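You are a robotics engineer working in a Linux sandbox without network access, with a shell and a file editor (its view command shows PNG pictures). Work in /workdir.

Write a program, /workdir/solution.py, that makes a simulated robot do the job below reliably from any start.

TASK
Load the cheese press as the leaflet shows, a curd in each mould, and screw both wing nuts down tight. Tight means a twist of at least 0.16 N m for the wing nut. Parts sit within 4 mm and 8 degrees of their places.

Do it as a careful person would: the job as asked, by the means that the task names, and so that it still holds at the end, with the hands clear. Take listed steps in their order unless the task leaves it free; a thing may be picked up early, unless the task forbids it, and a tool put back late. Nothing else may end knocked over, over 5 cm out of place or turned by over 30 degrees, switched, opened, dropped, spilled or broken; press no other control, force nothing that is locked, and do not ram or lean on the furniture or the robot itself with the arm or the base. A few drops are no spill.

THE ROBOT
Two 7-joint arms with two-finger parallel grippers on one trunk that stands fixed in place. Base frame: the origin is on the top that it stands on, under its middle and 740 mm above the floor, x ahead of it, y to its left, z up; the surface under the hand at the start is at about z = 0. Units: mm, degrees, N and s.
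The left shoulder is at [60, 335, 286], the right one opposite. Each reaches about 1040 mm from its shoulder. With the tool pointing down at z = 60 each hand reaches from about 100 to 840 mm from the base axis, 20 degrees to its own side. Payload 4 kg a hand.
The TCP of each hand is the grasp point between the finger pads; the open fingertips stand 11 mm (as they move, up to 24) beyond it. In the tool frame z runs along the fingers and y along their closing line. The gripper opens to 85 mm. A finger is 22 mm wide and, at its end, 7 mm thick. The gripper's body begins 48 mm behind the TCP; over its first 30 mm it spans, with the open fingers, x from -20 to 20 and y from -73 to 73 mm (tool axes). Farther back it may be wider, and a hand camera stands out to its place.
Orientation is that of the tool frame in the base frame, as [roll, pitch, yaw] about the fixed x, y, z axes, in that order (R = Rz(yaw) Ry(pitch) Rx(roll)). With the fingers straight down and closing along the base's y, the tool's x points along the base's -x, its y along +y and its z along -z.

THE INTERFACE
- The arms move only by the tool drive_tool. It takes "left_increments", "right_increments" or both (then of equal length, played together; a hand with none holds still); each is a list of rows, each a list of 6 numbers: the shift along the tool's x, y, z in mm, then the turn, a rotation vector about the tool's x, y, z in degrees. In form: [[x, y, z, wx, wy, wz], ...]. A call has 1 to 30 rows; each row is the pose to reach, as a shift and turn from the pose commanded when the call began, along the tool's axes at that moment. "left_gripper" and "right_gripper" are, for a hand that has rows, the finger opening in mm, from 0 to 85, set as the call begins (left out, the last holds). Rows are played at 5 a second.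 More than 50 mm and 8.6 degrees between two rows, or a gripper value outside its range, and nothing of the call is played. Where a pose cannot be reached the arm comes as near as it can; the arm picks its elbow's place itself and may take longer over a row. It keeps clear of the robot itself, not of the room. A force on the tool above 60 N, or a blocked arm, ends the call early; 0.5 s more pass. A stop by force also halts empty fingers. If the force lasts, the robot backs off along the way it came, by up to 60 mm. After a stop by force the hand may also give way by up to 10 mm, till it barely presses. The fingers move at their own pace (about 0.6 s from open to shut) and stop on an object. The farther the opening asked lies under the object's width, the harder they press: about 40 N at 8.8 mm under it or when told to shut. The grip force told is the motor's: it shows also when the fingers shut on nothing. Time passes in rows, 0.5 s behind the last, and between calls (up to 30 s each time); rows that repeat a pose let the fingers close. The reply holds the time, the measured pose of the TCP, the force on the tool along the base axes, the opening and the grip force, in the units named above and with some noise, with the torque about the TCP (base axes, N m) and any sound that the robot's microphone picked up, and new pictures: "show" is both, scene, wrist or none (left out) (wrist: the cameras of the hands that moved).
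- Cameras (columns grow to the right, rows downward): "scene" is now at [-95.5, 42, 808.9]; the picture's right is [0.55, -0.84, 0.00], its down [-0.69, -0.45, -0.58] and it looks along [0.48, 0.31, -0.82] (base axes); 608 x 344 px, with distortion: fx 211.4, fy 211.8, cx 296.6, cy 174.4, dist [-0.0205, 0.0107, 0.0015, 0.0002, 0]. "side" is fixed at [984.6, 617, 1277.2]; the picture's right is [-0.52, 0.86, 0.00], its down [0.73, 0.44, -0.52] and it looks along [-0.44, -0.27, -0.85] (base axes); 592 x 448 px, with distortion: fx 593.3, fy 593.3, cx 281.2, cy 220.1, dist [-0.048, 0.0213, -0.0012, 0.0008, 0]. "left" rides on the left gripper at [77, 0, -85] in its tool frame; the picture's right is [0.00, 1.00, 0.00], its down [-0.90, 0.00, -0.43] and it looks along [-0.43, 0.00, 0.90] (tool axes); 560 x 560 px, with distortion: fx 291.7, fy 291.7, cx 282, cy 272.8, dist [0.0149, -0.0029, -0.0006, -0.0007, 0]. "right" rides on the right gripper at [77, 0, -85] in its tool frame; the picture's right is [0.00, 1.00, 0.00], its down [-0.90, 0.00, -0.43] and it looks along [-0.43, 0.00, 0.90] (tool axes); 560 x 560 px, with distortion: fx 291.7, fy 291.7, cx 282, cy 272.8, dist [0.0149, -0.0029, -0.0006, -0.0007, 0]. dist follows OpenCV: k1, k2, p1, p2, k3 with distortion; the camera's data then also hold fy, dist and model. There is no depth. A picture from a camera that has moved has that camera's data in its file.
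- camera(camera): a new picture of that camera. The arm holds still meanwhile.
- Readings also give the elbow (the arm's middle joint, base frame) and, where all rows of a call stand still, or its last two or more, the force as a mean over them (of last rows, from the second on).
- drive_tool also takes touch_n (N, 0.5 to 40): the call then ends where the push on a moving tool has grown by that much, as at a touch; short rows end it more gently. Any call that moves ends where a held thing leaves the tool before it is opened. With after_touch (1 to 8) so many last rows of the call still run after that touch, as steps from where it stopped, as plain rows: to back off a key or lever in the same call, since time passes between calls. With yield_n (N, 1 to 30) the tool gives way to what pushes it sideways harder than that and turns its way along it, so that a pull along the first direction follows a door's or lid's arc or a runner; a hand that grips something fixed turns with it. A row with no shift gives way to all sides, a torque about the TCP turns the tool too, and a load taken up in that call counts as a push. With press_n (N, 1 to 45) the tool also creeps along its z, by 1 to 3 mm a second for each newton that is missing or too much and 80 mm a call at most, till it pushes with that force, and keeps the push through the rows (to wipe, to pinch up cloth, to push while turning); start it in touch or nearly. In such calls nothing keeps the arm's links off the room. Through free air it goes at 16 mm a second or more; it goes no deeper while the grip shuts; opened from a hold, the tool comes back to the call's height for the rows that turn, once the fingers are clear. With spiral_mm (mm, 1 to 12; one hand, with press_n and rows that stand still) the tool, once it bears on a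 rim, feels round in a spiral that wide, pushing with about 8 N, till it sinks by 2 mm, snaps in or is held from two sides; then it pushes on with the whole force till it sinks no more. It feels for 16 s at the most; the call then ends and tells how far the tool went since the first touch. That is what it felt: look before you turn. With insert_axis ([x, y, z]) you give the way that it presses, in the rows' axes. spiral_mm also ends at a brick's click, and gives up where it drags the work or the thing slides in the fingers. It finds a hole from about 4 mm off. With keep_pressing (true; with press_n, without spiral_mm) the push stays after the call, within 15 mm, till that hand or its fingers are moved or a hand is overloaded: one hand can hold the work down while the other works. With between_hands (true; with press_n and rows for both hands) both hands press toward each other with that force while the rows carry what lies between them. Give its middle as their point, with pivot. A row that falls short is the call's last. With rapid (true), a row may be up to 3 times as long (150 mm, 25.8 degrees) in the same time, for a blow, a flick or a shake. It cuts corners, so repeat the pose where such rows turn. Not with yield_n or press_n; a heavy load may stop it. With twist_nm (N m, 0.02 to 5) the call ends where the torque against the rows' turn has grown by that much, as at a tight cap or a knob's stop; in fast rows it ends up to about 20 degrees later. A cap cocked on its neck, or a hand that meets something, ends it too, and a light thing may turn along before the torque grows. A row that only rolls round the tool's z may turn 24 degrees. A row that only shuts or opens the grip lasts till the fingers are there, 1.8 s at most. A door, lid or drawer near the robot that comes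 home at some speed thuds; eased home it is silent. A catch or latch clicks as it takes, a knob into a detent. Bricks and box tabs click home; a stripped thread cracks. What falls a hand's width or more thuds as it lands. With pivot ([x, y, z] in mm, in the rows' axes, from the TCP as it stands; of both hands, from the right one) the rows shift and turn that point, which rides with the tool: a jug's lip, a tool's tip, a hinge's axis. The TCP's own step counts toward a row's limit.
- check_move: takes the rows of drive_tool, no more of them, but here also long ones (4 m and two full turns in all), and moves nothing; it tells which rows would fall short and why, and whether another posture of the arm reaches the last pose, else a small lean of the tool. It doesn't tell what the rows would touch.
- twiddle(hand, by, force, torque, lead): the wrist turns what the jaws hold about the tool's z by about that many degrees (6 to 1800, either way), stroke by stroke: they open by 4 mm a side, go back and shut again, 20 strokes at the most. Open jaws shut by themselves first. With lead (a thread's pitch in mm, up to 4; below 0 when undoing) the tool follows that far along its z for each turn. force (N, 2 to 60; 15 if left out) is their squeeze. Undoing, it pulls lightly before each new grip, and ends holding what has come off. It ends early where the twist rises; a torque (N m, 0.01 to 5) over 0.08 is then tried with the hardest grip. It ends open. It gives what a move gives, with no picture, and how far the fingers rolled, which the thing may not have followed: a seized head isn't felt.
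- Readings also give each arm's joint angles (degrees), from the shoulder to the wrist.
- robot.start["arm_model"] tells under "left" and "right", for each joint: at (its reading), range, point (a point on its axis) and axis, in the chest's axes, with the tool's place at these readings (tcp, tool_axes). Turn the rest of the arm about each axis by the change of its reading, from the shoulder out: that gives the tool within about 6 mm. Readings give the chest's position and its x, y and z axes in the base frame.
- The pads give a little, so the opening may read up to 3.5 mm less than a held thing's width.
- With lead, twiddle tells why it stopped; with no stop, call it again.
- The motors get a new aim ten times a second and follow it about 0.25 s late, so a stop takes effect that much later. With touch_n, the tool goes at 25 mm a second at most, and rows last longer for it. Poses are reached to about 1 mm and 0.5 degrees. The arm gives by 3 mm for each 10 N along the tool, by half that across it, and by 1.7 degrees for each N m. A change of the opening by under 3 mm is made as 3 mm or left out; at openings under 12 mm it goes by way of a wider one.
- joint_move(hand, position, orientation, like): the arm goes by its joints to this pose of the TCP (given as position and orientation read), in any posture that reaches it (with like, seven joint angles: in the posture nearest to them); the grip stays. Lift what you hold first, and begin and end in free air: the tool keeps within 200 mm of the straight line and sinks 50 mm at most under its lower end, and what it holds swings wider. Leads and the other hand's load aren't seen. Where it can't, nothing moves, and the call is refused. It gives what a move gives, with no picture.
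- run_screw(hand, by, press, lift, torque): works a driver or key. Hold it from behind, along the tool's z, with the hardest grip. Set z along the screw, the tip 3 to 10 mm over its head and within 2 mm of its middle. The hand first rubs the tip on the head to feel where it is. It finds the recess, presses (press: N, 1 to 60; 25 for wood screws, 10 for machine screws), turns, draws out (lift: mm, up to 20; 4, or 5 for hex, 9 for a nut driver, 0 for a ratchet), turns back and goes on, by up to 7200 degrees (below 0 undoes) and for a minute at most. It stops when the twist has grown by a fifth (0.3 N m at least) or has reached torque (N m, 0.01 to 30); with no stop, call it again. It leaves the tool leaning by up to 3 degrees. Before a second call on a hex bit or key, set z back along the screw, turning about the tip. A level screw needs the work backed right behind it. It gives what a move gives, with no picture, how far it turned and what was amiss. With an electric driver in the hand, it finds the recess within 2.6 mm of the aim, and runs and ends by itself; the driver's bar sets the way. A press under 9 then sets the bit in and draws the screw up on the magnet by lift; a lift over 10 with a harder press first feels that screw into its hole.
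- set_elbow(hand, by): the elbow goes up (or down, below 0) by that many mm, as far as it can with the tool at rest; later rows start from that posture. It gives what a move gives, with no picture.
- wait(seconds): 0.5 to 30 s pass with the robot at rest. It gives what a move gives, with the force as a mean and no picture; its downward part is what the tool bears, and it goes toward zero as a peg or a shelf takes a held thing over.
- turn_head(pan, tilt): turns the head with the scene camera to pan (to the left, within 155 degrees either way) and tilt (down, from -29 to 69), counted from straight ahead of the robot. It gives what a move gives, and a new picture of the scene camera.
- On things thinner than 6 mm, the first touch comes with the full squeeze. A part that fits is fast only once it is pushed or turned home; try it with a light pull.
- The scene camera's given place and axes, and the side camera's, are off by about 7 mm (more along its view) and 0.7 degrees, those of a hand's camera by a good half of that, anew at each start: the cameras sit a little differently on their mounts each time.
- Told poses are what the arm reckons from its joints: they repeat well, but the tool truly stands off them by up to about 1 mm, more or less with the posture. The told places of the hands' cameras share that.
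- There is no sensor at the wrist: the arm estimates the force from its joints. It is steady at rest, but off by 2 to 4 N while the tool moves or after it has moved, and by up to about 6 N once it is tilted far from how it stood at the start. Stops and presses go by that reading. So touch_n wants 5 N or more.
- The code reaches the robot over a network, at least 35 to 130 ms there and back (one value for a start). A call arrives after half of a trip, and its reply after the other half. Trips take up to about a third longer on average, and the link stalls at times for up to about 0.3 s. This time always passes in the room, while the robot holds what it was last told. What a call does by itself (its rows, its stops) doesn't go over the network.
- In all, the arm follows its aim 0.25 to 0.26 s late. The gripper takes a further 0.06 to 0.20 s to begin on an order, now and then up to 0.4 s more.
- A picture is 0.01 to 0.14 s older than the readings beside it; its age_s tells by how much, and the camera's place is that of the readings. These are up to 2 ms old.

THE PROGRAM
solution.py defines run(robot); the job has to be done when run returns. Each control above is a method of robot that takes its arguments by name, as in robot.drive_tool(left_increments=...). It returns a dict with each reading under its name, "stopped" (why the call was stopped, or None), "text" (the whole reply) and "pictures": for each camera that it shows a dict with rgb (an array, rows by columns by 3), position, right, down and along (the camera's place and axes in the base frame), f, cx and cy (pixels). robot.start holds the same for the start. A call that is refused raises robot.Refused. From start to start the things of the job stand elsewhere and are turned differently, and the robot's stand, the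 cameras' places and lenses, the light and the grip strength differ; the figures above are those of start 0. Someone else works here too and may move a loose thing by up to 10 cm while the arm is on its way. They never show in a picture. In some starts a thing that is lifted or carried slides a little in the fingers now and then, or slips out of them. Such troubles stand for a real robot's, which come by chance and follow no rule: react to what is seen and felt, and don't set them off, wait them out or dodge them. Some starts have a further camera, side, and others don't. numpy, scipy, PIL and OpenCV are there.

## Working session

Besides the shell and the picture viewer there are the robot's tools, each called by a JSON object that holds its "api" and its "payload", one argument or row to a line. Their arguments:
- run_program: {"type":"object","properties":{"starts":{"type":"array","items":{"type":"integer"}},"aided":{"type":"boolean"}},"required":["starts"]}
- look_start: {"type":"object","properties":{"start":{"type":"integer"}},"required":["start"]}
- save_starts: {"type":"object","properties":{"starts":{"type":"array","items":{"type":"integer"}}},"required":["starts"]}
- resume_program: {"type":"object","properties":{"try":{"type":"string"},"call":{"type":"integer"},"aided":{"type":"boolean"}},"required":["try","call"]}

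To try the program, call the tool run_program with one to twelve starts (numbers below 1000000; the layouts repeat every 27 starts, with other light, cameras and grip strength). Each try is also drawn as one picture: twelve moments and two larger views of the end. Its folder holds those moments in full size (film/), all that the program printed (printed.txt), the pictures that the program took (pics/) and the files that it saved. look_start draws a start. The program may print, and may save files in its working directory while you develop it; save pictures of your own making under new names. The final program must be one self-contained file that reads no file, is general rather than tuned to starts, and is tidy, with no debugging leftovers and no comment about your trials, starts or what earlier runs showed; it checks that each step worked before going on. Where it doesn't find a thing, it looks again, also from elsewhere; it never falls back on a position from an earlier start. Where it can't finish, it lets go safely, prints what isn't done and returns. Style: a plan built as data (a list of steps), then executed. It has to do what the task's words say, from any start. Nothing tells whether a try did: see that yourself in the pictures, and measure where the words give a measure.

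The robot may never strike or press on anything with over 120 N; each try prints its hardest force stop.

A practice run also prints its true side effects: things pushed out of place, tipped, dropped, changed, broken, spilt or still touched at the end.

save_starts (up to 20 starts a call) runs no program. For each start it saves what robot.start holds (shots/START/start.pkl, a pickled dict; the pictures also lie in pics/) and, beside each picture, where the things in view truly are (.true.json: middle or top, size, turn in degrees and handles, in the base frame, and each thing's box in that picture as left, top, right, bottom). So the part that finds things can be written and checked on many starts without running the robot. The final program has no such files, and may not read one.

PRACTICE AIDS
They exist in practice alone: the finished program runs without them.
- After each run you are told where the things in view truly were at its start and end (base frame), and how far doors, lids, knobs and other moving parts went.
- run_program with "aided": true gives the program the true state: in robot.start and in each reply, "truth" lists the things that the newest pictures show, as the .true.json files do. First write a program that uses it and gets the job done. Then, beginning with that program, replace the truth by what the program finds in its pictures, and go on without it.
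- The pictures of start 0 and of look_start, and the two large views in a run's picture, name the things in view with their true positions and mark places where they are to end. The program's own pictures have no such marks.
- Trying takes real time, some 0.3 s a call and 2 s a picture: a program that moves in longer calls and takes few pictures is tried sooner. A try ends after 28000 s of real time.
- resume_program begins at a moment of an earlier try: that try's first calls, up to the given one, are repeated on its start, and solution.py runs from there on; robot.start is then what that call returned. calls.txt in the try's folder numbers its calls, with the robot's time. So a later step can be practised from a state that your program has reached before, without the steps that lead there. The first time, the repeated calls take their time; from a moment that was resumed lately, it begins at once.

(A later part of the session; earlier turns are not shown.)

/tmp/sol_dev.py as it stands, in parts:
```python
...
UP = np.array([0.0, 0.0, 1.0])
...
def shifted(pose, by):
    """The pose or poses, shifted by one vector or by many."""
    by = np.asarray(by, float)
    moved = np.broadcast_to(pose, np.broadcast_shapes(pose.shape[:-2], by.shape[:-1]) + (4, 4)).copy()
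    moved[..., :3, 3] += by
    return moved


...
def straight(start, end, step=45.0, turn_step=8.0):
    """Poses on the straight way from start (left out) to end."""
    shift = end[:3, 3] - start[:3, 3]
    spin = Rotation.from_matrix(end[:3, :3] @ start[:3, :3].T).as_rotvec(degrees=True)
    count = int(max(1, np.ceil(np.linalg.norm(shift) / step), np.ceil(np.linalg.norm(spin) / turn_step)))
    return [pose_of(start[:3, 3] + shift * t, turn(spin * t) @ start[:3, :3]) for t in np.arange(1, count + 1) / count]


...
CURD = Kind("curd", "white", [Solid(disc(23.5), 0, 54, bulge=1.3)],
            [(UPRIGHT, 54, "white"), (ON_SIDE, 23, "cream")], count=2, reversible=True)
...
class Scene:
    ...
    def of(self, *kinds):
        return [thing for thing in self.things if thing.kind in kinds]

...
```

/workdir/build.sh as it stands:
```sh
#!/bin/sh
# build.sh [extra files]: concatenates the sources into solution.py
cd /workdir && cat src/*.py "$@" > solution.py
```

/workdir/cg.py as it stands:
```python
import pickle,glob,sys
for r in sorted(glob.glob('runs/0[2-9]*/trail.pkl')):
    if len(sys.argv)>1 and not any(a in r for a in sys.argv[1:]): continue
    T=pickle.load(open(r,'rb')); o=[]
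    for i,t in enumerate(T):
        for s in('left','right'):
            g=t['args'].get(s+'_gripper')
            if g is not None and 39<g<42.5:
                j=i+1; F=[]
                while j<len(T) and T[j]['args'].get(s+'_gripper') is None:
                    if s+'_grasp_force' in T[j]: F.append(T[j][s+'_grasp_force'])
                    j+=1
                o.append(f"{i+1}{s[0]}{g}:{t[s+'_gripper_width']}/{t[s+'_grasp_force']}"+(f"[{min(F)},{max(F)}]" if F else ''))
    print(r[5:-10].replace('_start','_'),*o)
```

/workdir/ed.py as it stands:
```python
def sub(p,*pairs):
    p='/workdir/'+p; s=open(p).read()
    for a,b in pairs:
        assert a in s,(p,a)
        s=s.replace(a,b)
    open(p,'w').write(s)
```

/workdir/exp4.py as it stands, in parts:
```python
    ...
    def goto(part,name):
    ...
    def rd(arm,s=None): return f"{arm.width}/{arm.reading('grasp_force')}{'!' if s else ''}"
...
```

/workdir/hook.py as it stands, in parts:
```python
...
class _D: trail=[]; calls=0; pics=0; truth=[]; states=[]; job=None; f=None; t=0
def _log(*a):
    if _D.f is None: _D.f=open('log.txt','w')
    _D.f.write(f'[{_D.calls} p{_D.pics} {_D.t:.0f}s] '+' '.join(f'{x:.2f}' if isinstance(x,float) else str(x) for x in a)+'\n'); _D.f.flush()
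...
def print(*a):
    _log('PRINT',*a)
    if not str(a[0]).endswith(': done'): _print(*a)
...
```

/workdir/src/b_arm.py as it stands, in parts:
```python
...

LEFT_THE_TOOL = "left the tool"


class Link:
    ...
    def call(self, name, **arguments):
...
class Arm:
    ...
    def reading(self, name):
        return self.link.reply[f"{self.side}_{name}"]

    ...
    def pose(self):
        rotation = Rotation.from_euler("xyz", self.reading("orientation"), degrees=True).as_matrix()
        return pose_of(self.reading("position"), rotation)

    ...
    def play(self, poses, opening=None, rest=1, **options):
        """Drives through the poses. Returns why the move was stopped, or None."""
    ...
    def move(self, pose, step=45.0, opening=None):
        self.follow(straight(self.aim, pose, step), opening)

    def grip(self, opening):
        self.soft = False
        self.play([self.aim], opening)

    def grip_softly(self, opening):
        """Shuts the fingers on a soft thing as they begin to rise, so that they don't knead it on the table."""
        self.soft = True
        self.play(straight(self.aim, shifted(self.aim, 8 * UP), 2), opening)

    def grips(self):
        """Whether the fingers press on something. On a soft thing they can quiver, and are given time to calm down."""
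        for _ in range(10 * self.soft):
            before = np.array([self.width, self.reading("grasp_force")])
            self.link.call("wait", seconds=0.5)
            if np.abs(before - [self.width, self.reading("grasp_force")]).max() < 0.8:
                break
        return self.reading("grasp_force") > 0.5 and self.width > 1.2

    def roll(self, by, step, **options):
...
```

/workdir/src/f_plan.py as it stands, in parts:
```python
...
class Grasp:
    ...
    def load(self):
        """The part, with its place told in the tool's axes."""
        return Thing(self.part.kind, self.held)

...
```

```bash
cd /workdir && python3 - <<'E'
import pickle
T=pickle.load(open('runs/046_start157/trail.pkl','rb')); s='left'
for i in list(range(149,180))+list(range(202,224)):
    t=T[i-1]
    if s+'_position' in t: print(i,round(t['time'],1),t['name'][:5],{k[:6]:v for k,v in t['args'].items()},t[s+'_position'][2],t[s+'_gripper_width'],t[s+'_grasp_force'],t[s+'_ft_force'],(t['stopped'] or '')[15:50])
E
sed -i 's/39<g<42.5/39<g<43/' cg.py; python3 cg.py 044 045 046 | cut -c1-160; cat exp3.py exp4.py
```

```text
149 267.8 drive {} 82.3 62.7 0.0 [-0.3, -0.8, 2.0] 
150 268.6 drive {} 82.4 62.7 0.1 [-0.5, -1.0, 1.8] 
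151 269.4 drive {} 82.4 62.7 0.0 [0.5, -0.9, 1.5] 
152 271.6 drive {'touch_': 7.0} 54.2 62.7 0.0 [0.3, -0.8, 1.1] 
153 272.3 drive {} 54.4 62.7 0.0 [0.2, -0.5, 0.8] 
154 273.1 drive {} 53.8 62.7 0.2 [-0.7, -1.5, -0.3] 
155 273.9 drive {} 54.3 62.7 0.0 [0.9, -0.8, 0.9] 
156 275.9 drive {'left_g': 42.5} 62.4 43.9 0.5 [0.3, -0.3, -0.8] 5 (left hand): the held thing left 
157 277.0 wait {'second': 0.5} 62.5 45.2 0.0 [0.8, -0.7, -1.3] 
158 278.1 wait {'second': 0.5} 62.3 42.9 1.5 [1.6, -1.6, -2.0] 
159 279.2 wait {'second': 0.5} 62.3 42.9 0.8 [1.2, -1.5, -2.2] 
160 280.1 drive {} 62.3 42.9 0.9 [1.4, -1.1, -2.0] 
161 281.2 wait {'second': 0.5} 62.3 42.9 0.8 [1.1, -1.2, -2.2] 
162 282.6 drive {} 87.2 42.9 0.8 [0.7, -0.7, -2.1] 
163 283.7 wait {'second': 0.5} 86.9 42.9 0.9 [0.8, -0.8, -2.1] 
165 287.0 drive {} 129.4 42.9 1.5 [2.2, 0.0, -2.5] 
166 290.2 drive {} 189.0 42.9 0.6 [0.2, -1.1, 0.6] 
167 291.3 wait {'second': 0.5} 188.9 42.9 1.3 [0.3, -1.2, 0.6] 
169 292.5 drive {} 197.3 42.9 0.5 [2.6, -2.2, -1.1] 
170 293.6 wait {'second': 0.5} 197.2 42.9 0.6 [2.7, -2.1, -1.0] 
172 295.7 drive {'touch_': 7.0} 177.1 42.9 0.2 [1.5, -1.6, 0.1] 
173 296.4 drive {} 178.0 42.9 0.7 [3.0, -1.1, 0.4] 
174 297.3 drive {} 178.3 42.9 0.9 [2.9, -2.0, 1.3] 
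175 298.1 drive {} 177.9 42.9 1.5 [2.4, -1.7, -0.3] 
176 301.6 drive {'touch_': 7.0} 141.3 42.9 0.8 [1.0, -2.6, 0.5] 
177 302.6 drive {} 141.5 42.9 0.7 [1.0, -3.6, 0.4] 
178 304.0 drive {'left_g': 57.0} 141.4 57.8 0.1 [1.1, -3.5, 1.4] 
179 306.0 drive {} 213.0 57.8 0.1 [0.4, -0.7, -1.7] 
202 339.9 drive {} 82.4 63.4 0.1 [1.1, -1.3, 1.6] 
203 342.1 drive {'touch_': 7.0} 54.1 63.4 0.1 [-0.4, -0.1, 0.9] 
204 342.8 drive {} 54.3 63.4 0.0 [-0.4, 0.0, 0.8] 
205 343.6 drive {} 54.4 63.4 0.1 [-0.7, -1.4, 0.6] 
206 344.4 drive {} 54.4 63.4 0.1 [0.3, -1.4, 1.2] 
207 346.0 drive {'left_g': 42.5} 62.1 43.2 2.6 [0.9, -1.2, -1.7] 
208 347.1 wait {'second': 0.5} 61.9 43.2 2.8 [0.9, -1.2, -1.6] 
209 348.4 drive {} 86.7 43.2 2.7 [1.1, -1.0, -2.7] 
210 349.6 wait {'second': 0.5} 86.4 43.2 2.5 [1.1, -1.0, -2.5] 
212 353.1 drive {} 120.5 43.2 2.7 [0.3, -0.2, 0.1] 
213 356.5 drive {} 191.0 43.2 2.4 [1.2, -1.0, 0.7] 
214 357.7 wait {'second': 0.5} 191.0 43.2 2.9 [1.2, -0.9, 0.6] 
216 359.9 drive {'touch_': 7.0} 170.8 43.2 2.5 [0.9, -2.1, -0.7] 
217 360.7 drive {} 170.3 43.2 2.8 [1.6, -2.1, -0.3] 
218 361.6 drive {} 170.1 43.2 2.9 [0.7, -1.3, -0.9] 
219 362.5 drive {} 170.6 43.2 2.6 [0.4, -2.0, -1.3] 
220 366.1 drive {'touch_': 7.0} 133.9 43.2 3.0 [0.4, -1.1, 0.3] 
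221 367.1 drive {} 133.6 43.2 2.9 [0.1, -1.5, 0.3] 
222 368.3 drive {'left_g': 57.0} 134.1 56.8 0.1 [0.1, -1.5, -0.3] 
223 370.3 drive {} 205.7 56.8 0.0 [0.9, -1.0, -1.4] 
044_128 179l42.5:43.2/2.6[2.1,3.1] 206l42.5:43.2/2.6[2.1,3.3] 598l39.0001931175518:39.1/0.0[0.0,0.2]
044_132 171l42.5:43.7/2.9[2.3,3.1] 199l42.5:43.3/2.7[2.2,3.1]
044_135 199l42.5:43.7/2.7[1.6,2.8] 235l42.5:43.3/2.5[1.4,2.8]
044_136 189r42.5:42.3/3.8[0.0,3.7] 229l42.5:43.7/2.5[2.1,3.0] 265r42.5:43.2/2.8[2.3,2.9]
044_137 181l42.5:44.5/4.4[1.9,3.3] 216l42.5:44.9/4.2[1.5,3.0]
044_138 217l42.5:43.7/1.9[2.1,3.1] 252r42.5:43.7/2.8[2.0,2.9]
044_139 189r42.5:44.0/2.8[1.6,3.2] 220r42.5:43.7/3.2[2.1,3.4]
044_140 179r42.5:44.0/1.1[0.2,2.1] 219r42.5:43.1/2.2[1.8,2.8] 772l39.00000067792597:40.0/0.1[0.0,0.1]
044_141
044_142 190r42.5:41.7/4.2[4.1,5.4] 218r42.5:41.1/4.7[4.2,5.0] 576r39.00010154265072:39.3/0.0[0.0,0.1]
045_143 253r42.5:43.5/1.8[2.0,2.8] 286l42.5:44.1/2.5[1.9,2.6] 645l39.000105202451515:39.1/0.1[0.0,0.1]
045_144 236l42.5:43.7/2.5[2.1,2.9] 266l42.5:43.1/3.1[2.0,3.1]
045_145 180r42.5:43.3/2.4[2.2,3.3] 213l42.5:43.5/2.7[2.0,3.1]
045_146 154l42.5:43.6/2.3[2.2,2.8] 182l42.5:43.6/2.7[1.7,3.0] 394r39.000023675389805:40.0/0.2[0.0,0.2]
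045_147 154l42.5:44.1/2.1[1.5,2.2] 187l42.5:44.1/2.2[1.9,2.8]
045_148 185l42.5:41.4/4.4[4.0,4.8] 221l42.5:43.3/3.1[2.2,3.1]
045_149 161r42.5:43.5/1.7[1.7,2.7] 191r42.5:43.5/2.8[2.1,2.9]
045_150 237l42.5:43.2/2.4[1.8,3.0] 271l42.5:42.1/4.1[3.6,4.4]
045_151 159r42.5:43.0/2.8[2.3,3.3] 188l42.5:43.0/2.2[2.0,2.7]
045_152 164l42.5:43.3/2.8[2.3,3.3] 192l42.5:42.8/3.3[2.5,3.5]
046_148 146l42.5:43.3/2.7[2.2,3.4] 174l42.5:42.2/3.5[2.9,4.0]
046_153 171l42.5:41.7/4.0[3.9,4.8] 209l42.5:43.2/2.0[2.3,3.7]
046_154 147l42.5:43.2/2.1[1.5,3.0] 174l42.5:43.5/2.5[1.8,3.2]
046_155 146l42.5:43.6/0.9[0.2,2.5] 183l42.5:43.2/2.6[1.6,2.8] 537l39.00097149253355:39.6/0.0[0.0,0.2]
046_156 165l42.5:43.2/2.0[2.1,3.0] 200l42.5:42.4/3.3[2.8,3.5]
046_157 156l42.5:43.9/0.5[0.0,1.5] 207l42.5:43.2/2.6[2.4,3.0]
046_158 173l42.5:43.2/2.4[1.6,2.8] 211l42.5:43.2/2.7[2.1,2.9]
046_159 155l42.5:43.2/3.1[2.6,3.2] 186l42.5:43.2/2.6[2.1,2.8]
046_160 176l42.5:42.8/1.7[1.1,2.2] 211l42.5:42.0/3.6[3.5,4.4]
046_161 156r42.5:43.2/2.8[2.3,3.1] 195l42.5:43.2/2.6[2.5,3.3]

def _run(robot):
    job=Job(robot,PLAN); T=robot.start['truth']; rng=np.random.default_rng(1)
    sc=job.scene; sc.margin=np.full((500,375),100,np.float32)
    T=list(T)+list(job.link.call("turn_head", pan=0, tilt=60)['truth'])
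    for t in {(t['name'],*np.round(t['centre'])):t for t in T}.values():
        k=_N[t['name']]; sc.things.append(Thing(k,k.resting(UPRIGHT,*t['centre'][:2],t['yaw'],max(0,t['foot_top_z'][0]))))
    for arm in job.arms:
        arm.move(shifted(arm.aim, max(0, 370 - arm.aim[2, 3]) * UP)); arm.swing_to(arm.parking)
    def goto(part,name):
        for _ in range(2):
            g=cheapest([g for a in job.arms for g in job.planner.grasps(a,part,(0,))])
            if not g: return
            try: job.travel(g.arm,shifted(g.pose,40*UP),g.opening)
            except Trouble: return
            c=min([np.array(t['centre']) for t in job.link.call('camera',camera=g.arm.side)['truth'] if t['name']==name],key=lambda c:np.linalg.norm(c-part.middle))
            if np.linalg.norm(c-part.middle)<3: return g
            part.pose=shifted(part.pose,(c-part.middle)*[1,1,0])
    def rd(arm,s=None): return f"{arm.width}/{arm.reading('grasp_force')}{'!' if s else ''}"
    for part in sc.of(FOLLOWER):
        g=goto(part,'cheese follower')
        if not g: continue
        arm=g.arm; arm.move(g.pose,5); arm.grip(14); _log('R shut',rd(arm))
        for w in (25,24.5,24,23.5,23,22.5,22,21,20,18,23,22.5,22,21):
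            arm.grip(36); o=[rd(arm)]
            o.append(rd(arm,arm.play([shifted(g.pose,1*UP)],w,rest=0)))
            for _ in range(3): o.append(rd(arm,arm.play([g.pose],rest=0)))
            _log('R',w,*o)
        arm.grip(40); arm.move(shifted(g.pose,100*UP)); break
    for part in sc.of(CURD):
        g=goto(part,'fresh curd')
        if not g: continue
        arm=g.arm; arm.move(g.pose,5); _log('C new')
        for n in range(6):
            arm.play([g.pose]*2,70); o=[rd(arm)]
            o.append(rd(arm,arm.play([shifted(g.pose,3*UP)],41.7,rest=0))); t0=_D.t; p0=_D.pics
            ts=[job.link.call('camera',camera=arm.side) for _ in range(14)]
            for _ in range(3): o.append(rd(arm,arm.play([shifted(g.pose,3*UP)],rest=0)))
            _log('C',p0,*o,'|',t0,ts[0]['taken'],ts[-1]['taken'])
        arm.grip(63); arm.move(shifted(g.pose,100*UP))

def _run(robot):
    job=Job(robot,PLAN); T=robot.start['truth']; rng=np.random.default_rng(1)
    sc=job.scene; sc.margin=np.full((500,375),100,np.float32)
    T=list(T)+list(job.link.call("turn_head", pan=0, tilt=60)['truth'])
    for t in {(t['name'],*np.round(t['centre'])):t for t in T}.values():
        k=_N[t['name']]; sc.things.append(Thing(k,k.resting(UPRIGHT,*t['centre'][:2],t['yaw'],max(0,t['foot_top_z'][0]))))
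    for arm in job.arms:
        arm.move(shifted(arm.aim, max(0, 370 - arm.aim[2, 3]) * UP)); arm.swing_to(arm.parking)
    def goto(part,name):
        for _ in range(2):
            g=cheapest([g for a in job.arms for g in job.planner.grasps(a,part,(0,))])
            if not g: return
            try: job.travel(g.arm,shifted(g.pose,40*UP),g.opening)
            except Trouble: return
            c=min([np.array(t['centre']) for t in job.link.call('camera',camera=g.arm.side)['truth'] if t['name']==name],key=lambda c:np.linalg.norm(c-part.middle))
            if np.linalg.norm(c-part.middle)<3: return g
            part.pose=shifted(part.pose,(c-part.middle)*[1,1,0])
    def rd(arm,s=None): return f"{arm.width}/{arm.reading('grasp_force')}{'!' if s else ''}"
    for k,part in enumerate(sc.of(CURD)):
        g=goto(part,'fresh curd')
        if not g: continue
        arm=g.arm; p=shifted(g.pose,-2*UP); arm.move(p,5); _log('C new',k,arm.side)
        for n in range(14):
            arm.play([p],63); o=[]
            if k==0:
                o.append(rd(arm,arm.play(straight(p,shifted(p,8*UP),2),42.6)))
            else:
                o.append(rd(arm,arm.play([shifted(p,1*UP)],42.6,rest=0)))
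                if not(41<arm.width<44.3 and 1<arm.reading('grasp_force')<7): _log('C',*o,'OPEN'); continue
                o.append(rd(arm,arm.play(straight(arm.aim,shifted(p,8*UP),4))))
            for _ in range(3): job.link.call('wait',seconds=0.5); o.append(rd(arm))
            arm.play([p]); _log('C',*o)
        arm.grip(63); arm.move(shifted(g.pose,100*UP))
```

```bash
cd /workdir && cat exp2.py | tail -25; cat gl.py; for r in runs/034_*; do grep -h -A22 "^def _run" $r/solution.py | tail -12; break; done; python3 gl.py 034 | head -30; python3 gl.py 035 | head -30
```

```text
    sc=job.scene; sc.margin=np.full((500,375),100,np.float32)
    T=list(T)+list(job.link.call("turn_head", pan=0, tilt=60)['truth'])
    for t in {(t['name'],*np.round(t['centre'])):t for t in T}.values():
        k=_N[t['name']]; sc.things.append(Thing(k,k.resting(UPRIGHT,*t['centre'][:2],t['yaw'],max(0,t['foot_top_z'][0]))))
    for arm in job.arms:
        arm.move(shifted(arm.aim, max(0, 370 - arm.aim[2, 3]) * UP)); arm.swing_to(arm.parking)
    for part in sc.of(CURD):
        g=cheapest([g for a in job.arms for g in job.planner.grasps(a,part,(0,))])
        if not g: continue
        arm=g.arm
        try: job.travel(arm,shifted(g.pose,30*UP),63)
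        except Trouble: continue
        c=min([np.array(t['centre']) for t in job.link.call('camera',camera=arm.side)['truth'] if t['name']=='fresh curd'],key=lambda c:np.linalg.norm(c-part.middle))
        if np.linalg.norm(c-part.middle)>3: continue
        _log('GRIP new')
        for n in range(12):
            w=41.5
            off=rng.uniform(-.7,.7,2); rec=[]
            p=g.pose@pose_of([*off,3],turn(rng.uniform(-25,25)*UP))
            arm.play([arm.aim]*4+straight(arm.aim,p,5,6),63)
            s=arm.play(straight(p,shifted(p,8*UP),2),w,rest=0); rec.append((arm.width,arm.reading('grasp_force'),bool(s)))
            job.link.call('wait',seconds=0.5); rec.append((arm.width,arm.reading('grasp_force'),False))
            s=arm.play([shifted(p,5*UP)],rest=0); rec.append((arm.width,arm.reading('grasp_force'),bool(s)))
            _log('GRIP',w,'L',' '.join(f"{w}/{f}{'!'*s}" for w,f,s in rec))
        arm.grip(63); arm.move(shifted(g.pose,100*UP))
import glob,sys,numpy as np,collections
C=collections.defaultdict(list)
for r in sorted(glob.glob(f'runs/{sys.argv[1]}*/log.txt')):
    for l in open(r):
        if 'GRIP' not in l: continue
        a=l.split('GRIP')[1].split()
        if a[0]=='new': print('\n'+r[14:-8],end=': '); continue
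        v=np.array([[float(x) for x in s.strip('!').split('/')] for s in a[2:]]); name=a[0][:2]+('d' if a[1]=='19' else '' if a[1]=='0' else a[1])
        ch='!' in l or np.ptp(v[:,0])>.75 or np.ptp(v[:,1])>2.2
        C[name].append(ch); print(f"{name}:{v[-1,0]:.1f}/{v[1:,1].mean():.1f}{'*'*int(ch)}",end=' ')
print(); print({k:(int(sum(v)),len(v)) for k,v in C.items()})
        try: g=job.approach(g)
        except Trouble: continue
        arm=g.arm; arm.settle(); job.lower(g.pose)
        for n in range(24):
            name,seq=[('A',[41.5]),('B',[51,47.8,44.7,41.5]),('C',[50,41.5])][n%3]
            off=rng.uniform(-1.2,1.2,2); rec=[]
            arm.play([g.pose@pose_of([*off,0])],63)
            for w in seq:
                s=arm.play([arm.aim],w); rec.append((arm.width,arm.reading('grasp_force'),bool(s)))
            job.link.call('wait',seconds=0.5); rec.append((arm.width,arm.reading('grasp_force'),False))
            _log('GRIP',name,off,' '.join(f"{w}/{f}{'!'*s}" for w,f,s in rec))
        arm.grip(63); arm.move(shifted(g.pose,100*UP))

48: 41d:42.8/4.0* 41:42.1/1.9* 41:41.6/1.9* 39d:42.3/3.9* 41:42.3/1.8* 41:42.1/1.4 41:41.6/1.1* 39d:39.6/2.6* 41d:42.1/1.8* 41d:42.3/0.5* 39d:39.6/1.4* 39:39.6/0.1* 39:38.9/9.4* 39d:40.0/10.8* 41:42.1/0.9 39d:40.5/2.6 
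48: 41d:44.4/2.4* 41d:51.5/0.1* 39d:40.5/10.2* 39d:49.2/0.8* 39:40.5/3.8 39:40.7/3.6* 39d:39.1/10.2* 41:42.1/2.0* 41:42.1/0.9* 39d:40.0/3.3 41d:42.3/1.0* 39d:40.5/2.3* 41d:42.1/1.5 39d:40.5/3.7 41d:42.3/2.2 39:42.1/1.9* 
59: 39:42.2/3.5* 41:42.6/1.0* 39d:39.9/1.1* 41d:42.2/1.6* 39d:39.5/2.8* 41:42.2/1.1 39d:39.9/1.2* 39d:39.9/2.1 41:42.2/0.7* 41:42.2/0.6* 39:40.3/1.6* 39d:39.9/3.0* 39d:40.3/1.2* 39:39.1/2.7 41d:41.4/0.9* 41:42.2/0.7 
59: 39:39.5/3.5* 41d:42.6/1.4* 39:40.3/1.3* 41:41.0/1.6 39d:39.1/2.8 41d:42.2/1.6 41:40.7/1.9 41:41.0/1.4 41:41.4/1.6 41:42.6/0.6* 39d:39.9/3.7* 41d:41.0/1.7 39d:39.5/12.7* 39d:40.3/8.9* 41d:41.4/0.7* 39d:39.9/1.8* 
69: 39d:39.7/1.1* 41d:41.9/0.8 39d:40.3/3.5 39d:39.7/2.0 41:42.2/0.6* 39d:40.0/2.0 39d:39.0/2.0 41:41.9/0.7 41d:41.6/2.0 39:39.0/2.4 41d:41.6/0.5 39d:38.4/4.4 41:42.2/0.6 41:41.6/1.3 39:40.0/1.9* 39d:39.0/1.2 
69: 41d:42.9/3.7 39:40.0/0.8* 39d:40.0/2.8 39:40.0/3.5 41:41.6/1.5 39:40.3/1.9* 39d:40.0/2.2 41d:42.2/0.7* 39:40.3/3.0 41:41.6/1.9 41d:41.9/1.6 39:39.0/3.2 41:41.9/0.6* 39:40.0/2.0 41d:42.2/0.8* 39:48.6/1.7* 
70: 41d:42.8/3.7 41d:42.3/3.7 41d:42.8/3.7 41d:42.8/3.2* 41d:42.3/2.2* 39d:40.3/4.9 41d:42.3/2.9 41d:42.3/2.8 39d:40.9/5.2 41d:42.3/2.3 39d:40.9/4.7 39:40.0/3.9* 41d:41.2/2.3 41:41.7/1.8 41:42.3/1.5 41:42.0/1.9 
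70: 39:40.9/5.8 39:41.7/6.0* 39:40.9/3.9 39d:40.0/3.5 41d:41.2/1.5 41d:42.0/1.6 39:40.0/3.2* 39:40.0/2.4 41:41.7/1.9 39:39.5/3.1* 41d:42.0/1.2 41:42.0/1.2* 41:41.2/1.8 41:42.0/0.8* 41d:40.9/1.5 41:41.2/1.8 
76: 41d:42.9/3.8 39:41.3/5.4 39d:41.0/5.8 39d:41.0/6.7* 41:42.9/3.2 39d:41.0/5.9 39:41.0/5.7 39d:41.0/6.2 39d:41.3/5.4 41d:42.9/3.7 39:41.0/5.7 41:43.3/3.4 41d:42.5/3.7 41d:42.9/3.7 41d:43.3/3.2 41:42.9/3.3* 
76: 39d:41.3/5.7 39:40.6/3.5* 39d:41.3/4.5 41:42.1/3.0 41:42.1/2.9 41d:42.5/8.1* 39d:41.0/3.8 39d:41.0/4.8 41:42.5/2.7 41:42.5/2.5 39:40.6/5.2 41:42.5/2.2 41d:42.5/2.9 41d:42.1/2.4 39:40.6/4.9 39d:40.6/4.5 
79: 41d:42.8/3.8 39:41.6/5.0 41:42.4/3.4 41:42.8/3.4 41:42.8/3.5 41:42.8/3.0 39d:40.8/5.9 41d:42.8/3.4 41d:43.2/3.1 39d:40.8/5.8 41:42.8/2.8 39:40.8/5.8 41:42.8/3.0 39:41.2/5.5 39d:41.2/5.2 39d:40.8/5.5 
79: 41:42.8/3.5 39:41.6/4.9 39:41.2/5.2 41d:42.8/2.5* 41:42.8/2.6 39d:41.2/4.0 39:40.8/4.7 39d:41.2/4.0 39:40.8/4.4 39d:41.2/3.6 41:42.4/3.0* 41d:42.4/2.8 41d:42.4/3.0 39d:40.8/4.5 39d:40.0/1.4* 41d:42.0/1.5* 
{'41d': (17, 49), '41': (16, 50), '39d': (20, 54), '39': (17, 39)}Traceback (most recent call last):
  File "/workdir/gl.py", line 8, in <module>
    v=np.array([[float(x) for x in s.strip('!').split('/')] for s in a[2:]]); name=a[0][:2]+('d' if a[1]=='19' else '' if a[1]=='0' else a[1])
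                 ~~~~~^^^
ValueError: could not convert string to float: '1.1]'
```

```bash
cd /workdir && for r in runs/042_*; do echo $r; grep -E "\] (R|C) " $r/log.txt | sed -E 's/^\[[^]]*\] //' | cut -c1-70 | paste - - ; done | head -70; for r in runs/043_*; do echo $r; grep -E "\] C " $r/log.txt | sed -E 's/^\[[^]]*\] C //' | awk '{printf "%s,%s ", $1, $NF} END {print ""}'; done
```

```text
runs/042_start48
R shut 23.7/19.3	R 25 36.3/0.0 25.3/0.1 25.3/0.2 25.3/0.0 25.3/0.1
R 24.50 36.3/0.1 24.4/0.1 24.4/0.0 24.4/0.0 24.4/0.0	R 24 36.3/0.0 24.4/0.1 24.4/0.1 24.4/0.0 24.4/0.1
R 23.50 36.3/0.0 23.7/0.1 23.7/0.1 23.7/0.0 23.7/0.1	R 23 36.3/0.1 23.7/0.1 23.7/0.3 23.7/0.0 23.7/0.0
R 22.50 36.3/0.1 23.2/1.6 23.2/1.9 23.2/1.4 23.2/2.2	R 22 36.3/0.0 23.2/1.8 23.2/1.7 23.2/1.9 23.2/1.5
R 21 36.1/0.0 23.2/3.7 23.2/4.3 23.2/3.5 23.2/3.6	R 20 36.1/0.0 23.2/6.2 23.2/6.0 23.2/5.5 23.2/5.6
R 18 35.6/0.0 23.2/21.0 23.2/20.9 23.2/20.5 23.2/21.2	R 23 36.3/0.1 23.2/0.1 23.2/0.1 23.2/0.1 23.2/0.1
R 22.50 36.3/0.1 23.2/1.1 23.2/0.8 23.2/1.5 23.2/1.4	R 22 36.1/0.1 23.2/2.7 23.2/1.7 23.2/1.8 23.2/2.3
R 21 36.1/0.1 23.2/3.4 23.2/4.0 23.2/4.0 23.2/3.6	C new
C 3 70.4/0.1 38.0/11.9 43.7/3.7! 42.1/2.9 42.1/2.5 | 129.30  	C 17 69.9/0.1 40.0/0.0 42.8/1.4 42.8/2.7 42.8/2.4 | 135.40  
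C 31 70.8/0.1 40.7/4.5 40.7/4.0 40.7/3.4 40.7/4.0 | 141.50  	C 45 70.4/0.0 42.8/2.7 42.8/2.4 42.8/2.3 42.8/2.2 | 147.50  
C 59 70.8/0.0 38.0/12.6 44.4/4.8! 43.2/1.8! 44.9/0.4! | 153.60  	C 73 70.4/0.0 42.3/2.0 42.3/2.4 42.3/1.9 42.3/2.1 | 160.50  
C new	C 88 70.4/0.1 43.2/3.9 42.3/3.5 42.3/3.6 42.3/3.5 | 176.80  
C 102 70.4/0.0 41.2/6.1 40.7/5.5 40.7/5.2 40.7/5.4 | 182.90  	C 116 70.8/0.1 41.2/5.6 41.2/5.2 41.2/5.2 41.2/5.0 | 188.90  
C 130 69.9/0.0 41.2/5.8 40.7/5.1 40.7/5.2 40.7/5.1 | 195.00  	C 144 70.8/0.1 43.7/0.3 44.9/6.6! 42.8/2.5 42.8/2.5 | 201.30  
C 158 70.4/0.0 38.4/14.2 43.7/4.5! 42.8/2.5 42.8/2.0 | 207.10  	
runs/042_start59
R shut 23.6/22.9	R 25 36.5/0.1 25.5/0.1 25.5/0.1 25.5/0.1 25.5/0.1
R 24.50 36.5/0.0 24.3/0.0 24.3/0.1 24.3/0.0 24.3/0.1	R 24 36.5/0.1 24.3/0.1 24.3/0.0 24.3/0.0 24.3/0.1
R 23.50 36.5/0.0 23.6/0.8 23.6/0.1 23.6/0.2 23.6/0.4	R 23 36.9/0.0 23.6/2.0 23.6/1.9 23.6/2.4 23.6/1.7
R 22.50 36.5/0.1 23.6/2.2 23.6/2.4 23.6/2.4 23.6/2.5	R 22 36.5/0.1 23.6/16.9 23.6/26.2 23.6/26.4 23.6/26.0
R 21 36.5/0.0 23.6/15.5 23.6/15.9 23.6/16.3 23.6/15.9	R 20 36.5/0.0 23.6/15.7 23.6/15.6 23.6/15.6 23.6/16.3
R 18 36.5/0.0 23.6/21.2 23.6/20.8 23.6/20.4 23.6/20.9	R 23 36.5/0.0 23.6/0.5 23.6/0.8 23.6/0.5 23.6/0.6
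R 22.50 36.9/0.1 23.6/2.1 23.6/1.9 23.6/2.2 23.6/2.4	R 22 36.5/0.0 23.6/26.3 23.6/26.0 23.6/26.0 23.6/26.0
R 21 36.5/0.0 23.6/16.3 23.6/15.7 23.6/16.6 23.6/15.5	C new
C 3 69.9/0.0 38.0/15.2 42.9/7.4! 43.3/5.0! 42.6/1.8 | 123.10  	C 17 70.3/0.1 37.6/14.2 42.2/2.7 42.2/2.5 42.2/2.9 | 129.50  
C 31 70.7/0.0 41.4/3.3 41.4/2.9 41.4/2.3 41.4/2.8 | 135.60  	C 45 70.3/0.0 42.6/2.3 42.6/1.1 42.6/1.9 42.6/1.8 | 141.70  
C 59 69.9/0.1 38.4/0.1 45.6/3.1! 42.6/1.8 42.6/2.6 | 148.00  	C 73 70.3/0.0 38.0/0.0 42.9/1.8! 42.9/1.7 42.9/1.9 | 155.10  
C new	C 88 70.3/0.0 42.9/3.6 43.3/3.6 43.3/3.3 43.3/3.2 | 182.30  
C 102 70.7/0.0 38.4/15.6 42.9/3.4! 42.6/2.5 42.6/2.6 | 188.40  	C 116 70.3/0.0 42.6/2.4 42.6/2.5 42.6/1.9 42.6/1.9 | 194.60  
C 130 70.3/0.1 37.2/13.0 42.9/1.1! 42.9/1.5 42.9/1.2 | 200.90  	C 144 69.5/0.1 37.6/13.9 41.4/2.9! 41.4/2.6 41.4/2.6 | 206.80  
C 158 70.3/0.1 38.0/14.8 43.3/3.6! 42.6/1.7 42.6/1.8 | 212.80  	
runs/042_start69
R shut 23.7/29.3	R 25 36.5/0.2 25.6/0.0 25.6/0.1 25.6/0.0 25.6/0.0
R 24.50 36.5/0.1 24.3/0.1 24.3/0.0 24.3/0.1 24.3/0.2	R 24 36.5/0.1 24.3/0.0 24.3/0.1 24.3/0.0 24.3/0.1
R 23.50 36.5/0.0 24.0/1.2 24.0/0.5 24.0/1.3 24.0/1.3	R 23 35.5/0.0 24.0/2.5 24.0/2.5 24.0/2.4 24.0/2.8
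R 22.50 36.5/0.1 24.0/2.9 24.0/3.0 24.0/3.0 24.0/2.8	R 22 36.5/0.2 23.7/17.0 23.7/16.7 23.7/17.2 23.7/16.9
R 21 35.5/0.0 23.7/18.6 23.7/18.1 23.7/17.8 23.7/17.9	R 20 35.5/0.1 23.7/17.7 23.7/18.1 23.7/17.8 23.7/18.2
R 18 35.5/0.1 23.7/25.4 23.7/25.1 23.7/25.3 23.7/25.4	R 23 36.5/0.1 24.0/1.2 24.0/0.6 24.0/0.5 24.0/0.4
R 22.50 35.5/0.0 24.0/2.0 24.0/2.2 24.0/2.1 24.0/2.4	R 22 36.5/0.1 23.7/17.3 23.7/17.0 23.7/16.9 23.7/17.0
R 21 35.5/0.0 23.7/17.4 23.7/18.3 23.7/17.7 23.7/18.1	C new
C 3 70.7/0.0 42.9/3.4 42.9/3.4 42.9/3.4 42.9/3.1 | 117.20  	C 17 70.7/0.0 42.9/3.1 42.9/3.6 42.9/3.3 42.9/3.2 | 123.50  
C 31 70.7/0.2 42.9/3.7 42.9/3.1 42.9/4.0 42.9/3.5 | 129.80  	C 45 70.7/0.1 41.6/5.1 41.6/5.1 41.6/4.1 41.6/5.1 | 136.20  
C 59 70.4/0.0 41.6/5.1 41.6/4.6 41.6/4.7 41.6/4.2 | 142.50  	C 73 70.4/0.0 41.3/5.6 41.3/5.6 41.3/5.9 41.3/5.0 | 148.90  
C new	C 88 70.1/0.0 40.6/5.7 40.6/5.4 40.6/5.6 40.6/5.8 | 166.40  
C 102 70.7/0.1 42.9/2.6 42.9/3.2 42.9/3.2 42.9/3.5 | 172.70  	C 116 70.4/0.0 42.9/3.2 42.9/3.1 42.9/2.9 42.9/3.2 | 179.00  
C 130 70.4/0.1 42.9/3.5 42.9/2.8 42.9/3.2 42.9/3.1 | 185.50  	C 144 70.4/0.0 42.2/2.9 42.2/2.6 42.2/2.6 42.2/3.0 | 191.80  
C 158 70.4/0.0 42.2/2.8 42.2/3.4 42.2/3.0 42.2/2.8 | 198.10  	
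runs/042_start76
R shut 23.0/23.0	R 25 35.9/0.0 25.4/0.1 25.4/0.1 25.4/0.0 25.4/0.0
R 24.50 35.9/0.0 24.2/0.1 24.2/0.1 24.2/0.1 24.2/0.1	R 24 35.9/0.0 24.2/0.2 24.2/0.0 24.2/0.1 24.2/0.0
R 23.50 35.9/0.0 23.0/0.1 23.0/0.1 23.0/0.1 23.0/0.1	R 23 35.9/0.1 23.0/0.0 23.0/0.0 23.0/0.1 23.0/0.1
R 22.50 36.3/0.0 23.0/2.7 23.0/2.0 23.0/2.2 23.0/2.3	R 22 35.9/0.0 23.0/1.9 23.0/2.8 23.0/2.2 23.0/2.9
R 21 35.9/0.1 23.0/18.0 23.0/17.8 23.0/17.6 23.0/17.8	R 20 36.3/0.1 23.0/18.1 23.0/18.5 23.0/18.2 23.0/18.3
R 18 36.3/0.0 23.0/18.7 23.0/18.9 23.0/18.8 23.0/18.7	R 23 36.3/0.1 23.0/0.1 23.0/0.0 23.0/0.1 23.0/0.1
R 22.50 36.3/0.0 23.0/2.3 23.0/2.1 23.0/1.5 23.0/1.5	R 22 35.9/0.1 23.0/2.8 23.0/2.5 23.0/2.4 23.0/2.9
R 21 35.9/0.1 23.0/18.7 23.0/18.0 23.0/18.0 23.0/18.2	C new
C 3 70.6/0.1 39.4/19.1 42.9/2.8 42.9/2.3 42.9/3.1 | 115.50  	C 17 70.6/0.0 42.5/2.6 42.5/2.3 42.5/2.2 42.5/2.6 | 122.70  
C 31 70.6/0.1 42.5/2.3 42.5/2.5 42.5/2.4 42.5/2.1 | 130.10  	C 45 70.6/0.1 42.5/2.5 42.5/2.9 42.5/2.1 42.5/2.3 | 137.20  
C 59 70.6/0.0 37.4/14.2 42.9/1.7! 42.9/1.6 42.9/1.7 | 144.40  	C 73 71.0/0.2 42.5/1.0 42.5/1.2 42.5/2.0 42.5/2.3 | 151.40  
C new	C 89 70.6/0.0 37.8/16.1 41.7/3.6 41.7/3.5 41.7/2.7 | 170.10  
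C 103 70.6/0.0 42.5/1.9 42.5/2.3 42.5/1.6 42.5/2.4 | 177.30  	C 117 70.6/0.0 42.5/2.4 42.5/2.8 42.5/2.6 42.5/3.0 | 184.60  
C 131 70.6/0.0 42.1/4.7 42.5/2.6 42.5/1.9 42.5/1.5 | 191.80  	C 145 70.6/0.1 41.7/2.9 41.7/3.0 41.7/3.5 41.7/2.9 | 198.90  
C 159 71.0/0.0 42.5/2.1 42.5/2.2 42.5/1.9 42.5/1.8 | 206.60  	
runs/043_start115
new,left 43.3/2.6,43.3/2.4 43.7/2.7!,43.7/3.0 43.3/3.0,43.3/2.5 43.7/2.7!,43.7/2.9 43.3/3.1,43.3/2.6 43.7/3.4!,43.3/3.3 43.3/2.8,43.3/3.0 43.3/3.3!,43.3/3.0 42.2/3.4,42.2/3.9 43.7/2.1,43.7/2.0 43.3/2.4,43.3/2.3 40.7/5.1,40.7/5.2 43.3/2.5,43.3/2.0 43.3/2.7,43.3/2.4 new,right 43.3/7.8,OPEN 43.7/3.4,43.3/2.7 42.9/2.1!,42.9/1.5 43.3/1.7,43.3/1.3 43.3/1.0,OPEN 42.9/1.4,42.9/1.7 43.3/1.4,43.3/1.0 40.3/4.4,OPEN 42.9/1.4,42.9/1.2 43.3/1.1,43.3/1.2 46.7/0.0,OPEN 42.9/1.2,42.9/1.5 42.9/1.4,42.9/1.4 44.5/0.0,OPEN 
runs/043_start125
new,left 43.2/3.1,43.2/3.1 43.2/2.8!,43.2/2.8 42.8/2.4,42.8/2.4 43.2/2.8!,43.2/2.7 42.8/2.4,42.8/2.5 43.2/2.4!,43.2/2.6 42.8/2.6,42.8/2.4 43.2/2.9!,43.2/2.9 42.8/2.7,42.8/2.4 43.6/1.6,43.6/2.2 43.2/2.0,43.2/2.5 43.6/0.7!,43.6/1.5 41.5/2.6,41.5/2.6 42.8/1.5,42.8/1.7 new,left 42.4/0.1,OPEN 43.6/2.8,43.2/2.6 41.5/0.9,OPEN 42.4/11.1,OPEN 43.2/2.5,43.2/3.0 45.1/0.0,OPEN 42.8/1.4,42.8/1.4 36.4/13.7,OPEN 43.2/1.9,42.8/1.5 36.8/15.2,OPEN 42.8/1.2,42.8/1.2 42.8/1.0,OPEN 37.2/17.3,OPEN 42.8/0.9,OPEN 
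runs/043_start130
new,left 43.2/2.6,43.2/2.7 43.2/2.9,43.2/2.4 43.5/3.0,43.5/2.3 43.5/2.8,43.5/2.5 43.2/3.3,43.2/3.2 43.5/2.2!,43.5/2.4 43.5/3.0,43.5/2.6 43.5/2.6,43.5/2.7 43.2/2.5,43.2/3.1 43.5/2.4!,43.5/2.4 43.5/2.6,43.5/2.8 43.2/2.3,43.2/2.4 43.2/2.3,43.2/3.1 43.5/2.4!,43.5/1.9 new,left 43.5/2.4,43.5/2.7 43.2/2.6,43.2/2.5 42.0/8.1,OPEN 43.5/2.4,43.5/1.6 43.2/2.0,43.2/1.8 43.2/3.2,43.2/2.3 43.5/2.0,43.2/2.6 43.2/2.7,43.2/2.8 42.0/6.8,43.5/2.4 43.2/2.5,43.2/2.8 43.2/11.4,OPEN 42.5/9.5,OPEN 43.2/2.7,43.2/2.1 43.2/2.5,43.2/1.6 
runs/043_start98
new,left 43.2/2.2,43.2/2.9 44.4/0.5!,42.0/2.3 42.0/1.4,42.0/1.8 42.0/1.7,42.0/1.8 42.0/1.7,42.0/1.3 42.0/2.2,42.0/1.5 42.0/1.6,42.0/1.5 42.0/1.3,42.0/1.4 42.0/2.1,42.0/1.5 42.3/1.2,42.9/1.6 42.9/1.0,42.9/1.1 42.0/1.8,42.0/2.0 42.0/1.2,42.0/1.7 42.0/1.2,42.0/1.5 new,left 43.2/3.1,43.2/2.4 42.0/4.0,42.0/3.9 42.9/3.5,42.9/3.2 43.2/2.7,43.2/2.5 43.5/0.5,OPEN 42.9/0.9,OPEN 42.0/2.1,42.0/1.4 42.3/2.2,42.3/1.7 42.9/1.7,42.9/1.2 41.5/3.0,41.5/2.0 42.9/1.3,42.9/1.6 42.3/1.9,42.3/1.7 42.9/1.6,42.9/1.7 42.3/4.2,42.0/2.3 
```

```bash
cd /workdir && for r in runs/034_*; do echo $r; grep -h "GRIP B" $r/log.txt | sed -E 's/^.*GRIP B \[[^]]*\] //' | cut -d' ' -f2- | head -12 | paste - - ; done; python3 - <<'E'
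import pickle,glob,numpy as np
# width/force of calm first grips, and tray force per run
P=[];TF=[]
for r in sorted(glob.glob('runs/04[4-6]*/trail.pkl')+glob.glob('runs/03[7-9]*/trail.pkl')+glob.glob('runs/04[01]*/trail.pkl')):
    T=pickle.load(open(r,'rb'))
    for t in T:
        s=[s for s in('left','right') if t['args'].get(s+'_gripper')==0]
        if s: TF.append((t[s[0]+'_grasp_force'],r[14:-10])); break
print(sorted(TF)[::-1][:16]); print(np.percentile([a for a,b in TF],[0,10,50,90,100]))
E
```

```text
runs/034_start1000
47.6/0.8 45.2/1.4 42.4/3.4 42.4/3.9	47.6/0.5 45.2/1.2 42.4/3.3 42.4/3.9
47.6/0.6 45.2/1.3 42.4/3.6 42.4/4.4	47.6/0.2 45.2/1.9 42.4/3.5 42.4/4.1
48.4/0.1 44.8/2.3 42.4/4.2 42.4/4.1	48.0/0.0 44.8/2.3 42.8/4.1 42.8/4.2
48.0/0.1 44.4/1.7 42.8/4.2 42.8/4.2	48.0/0.5 44.4/2.2 42.8/3.6 42.8/4.0
48.4/0.1 41.2/21.8 42.4/3.1 42.4/3.3	48.4/0.3 44.8/1.4 42.0/3.7 42.0/3.2
48.0/0.1 45.2/0.6 41.6/2.0 41.6/2.3	47.6/0.0 45.2/0.9 42.4/1.0! 42.0/0.4
runs/034_start69
47.7/0.3 46.1/0.3! 42.9/7.3! 42.2/1.5	48.0/0.0 45.1/0.9 43.2/0.3! 41.3/3.3
47.7/0.1 44.8/0.5 41.9/1.3! 41.9/1.8	47.7/0.0 44.8/0.8 36.8/15.8! 41.9/2.3
48.0/0.1 45.1/0.3 41.9/1.9 41.6/2.0	48.0/0.0 45.1/0.4 43.2/0.2! 42.2/0.3
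48.0/0.0 44.8/0.1 40.6/4.0 40.6/2.8	47.7/0.1 44.8/0.0 40.6/2.5 40.6/2.8
47.7/0.0 44.8/0.0 41.3/1.9 41.3/2.0	48.3/0.1 45.1/0.4 41.9/1.6 41.9/1.8
47.7/0.1 44.8/0.4 41.3/2.1 41.3/1.8	48.0/0.1 45.1/0.0 41.3/2.1 41.3/1.7
runs/034_start70
48.4/0.1 44.8/2.5 43.7/4.5! 42.3/2.2	47.9/0.0 45.1/1.3! 44.5/0.1! 51.5/0.1
47.9/0.0 45.1/0.1! 43.1/1.8! 44.0/0.3	47.9/0.0 45.1/0.6 40.9/3.7 40.9/3.1
47.9/0.0 45.6/0.7 44.0/0.4! 41.7/3.3	47.9/0.1 45.6/0.7 42.8/1.9! 51.5/0.1
47.6/0.0 44.8/0.7 44.5/1.7! 41.7/3.0	47.9/0.1 45.6/1.1 44.0/0.2! 37.2/13.3
47.9/0.6 45.6/1.3! 43.7/5.8! 42.3/2.9	48.4/0.2 45.1/1.4 42.8/1.4! 39.5/19.4
47.6/0.0 44.8/0.7 44.0/0.4! 51.2/0.1	47.9/0.0 45.1/0.1! 44.0/0.7! 42.0/2.6
[(40.8, '153'), (39.5, '125'), (39.3, '156'), (39.1, '115'), (38.2, '134'), (38.1, '157'), (37.9, '128'), (37.9, '128'), (37.9, '124'), (37.6, '98'), (37.6, '98'), (37.3, '124'), (36.8, '105'), (36.4, '150'), (35.6, '136'), (35.5, '116')]
[16.2  18.11 27.8  37.9  40.8 ]
```

```bash
cd /workdir && python3 - <<'E'
from ed import sub
sub('src/b_arm.py',('''            if np.abs(before - [self.width, self.reading("grasp_force")]).max() < 0.8:
                break
        return self.reading("grasp_force") > 0.5 and self.width > 1.2
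''','''            force = self.reading("grasp_force")
            if force > LEAST_GRIP and np.abs(before - [self.width, force]).max() < 0.8:
                break
        return self.reading("grasp_force") > LEAST_GRIP and self.width > 1.2
'''),('LEFT_THE_TOOL = "left the tool"\n','LEFT_THE_TOOL = "left the tool"\nLEAST_GRIP = 0.45\n'))
s=open('exp4.py').read()
s=s[:s.index("    for k,part in enumerate(sc.of(CURD)):")]+'''    for k,part in enumerate(sc.of(CURD)):
        g=goto(part,'fresh curd')
        if not g: continue
        arm=g.arm; p=shifted(g.pose,-2*UP); arm.move(p,5); W=(43.5,44.3)[k]; _log('C new',W,arm.side); c0=part.middle
        def where(): return min([t for t in job.link.call('camera',camera=arm.side)['truth'] if t['name']=='fresh curd'],key=lambda t:np.linalg.norm(t['centre']-c0))
        for n in range(12):
            arm.play([p],63); o=[]; n0=_D.calls
            arm.grip_softly(W); held=arm.grips(); o.append(rd(arm,_D.calls-n0>2)); n0=_D.calls
            top=shifted(p,14*UP)
            s=held and arm.play([top]+[shifted(top,np.array(d,float)) for d in [(0,0,10),(0,0,40),(0,0,10),(0,0,0),(12,0,0),(-12,0,0),(0,12,0),(0,-12,0),(0,0,0)]])
            o.append(rd(arm,s)+'+'*(_D.calls-n0-1)); t=where(); c=np.array(t['centre']); slide=arm.pose[2,3]-p[2,3]-(c[2]-c0[2])
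            _log('C',*o,'held' if held and not s else 'LOST',round(slide))
            if t['tilt']>20: break
            if held and not s: arm.play(straight(arm.aim,shifted(p,max(0,slide)*UP),4))
            arm.grip(70)
            if not held or s: p=shifted(p,(c-c0)*[1,1,0]); c0=c
        arm.grip(70); arm.move(shifted(arm.aim,100*UP))
'''
open('exp5.py','w').write(s)
E
./build.sh hook.py exp5.py && python3 -c "import solution"
```

```text
(no output)
```

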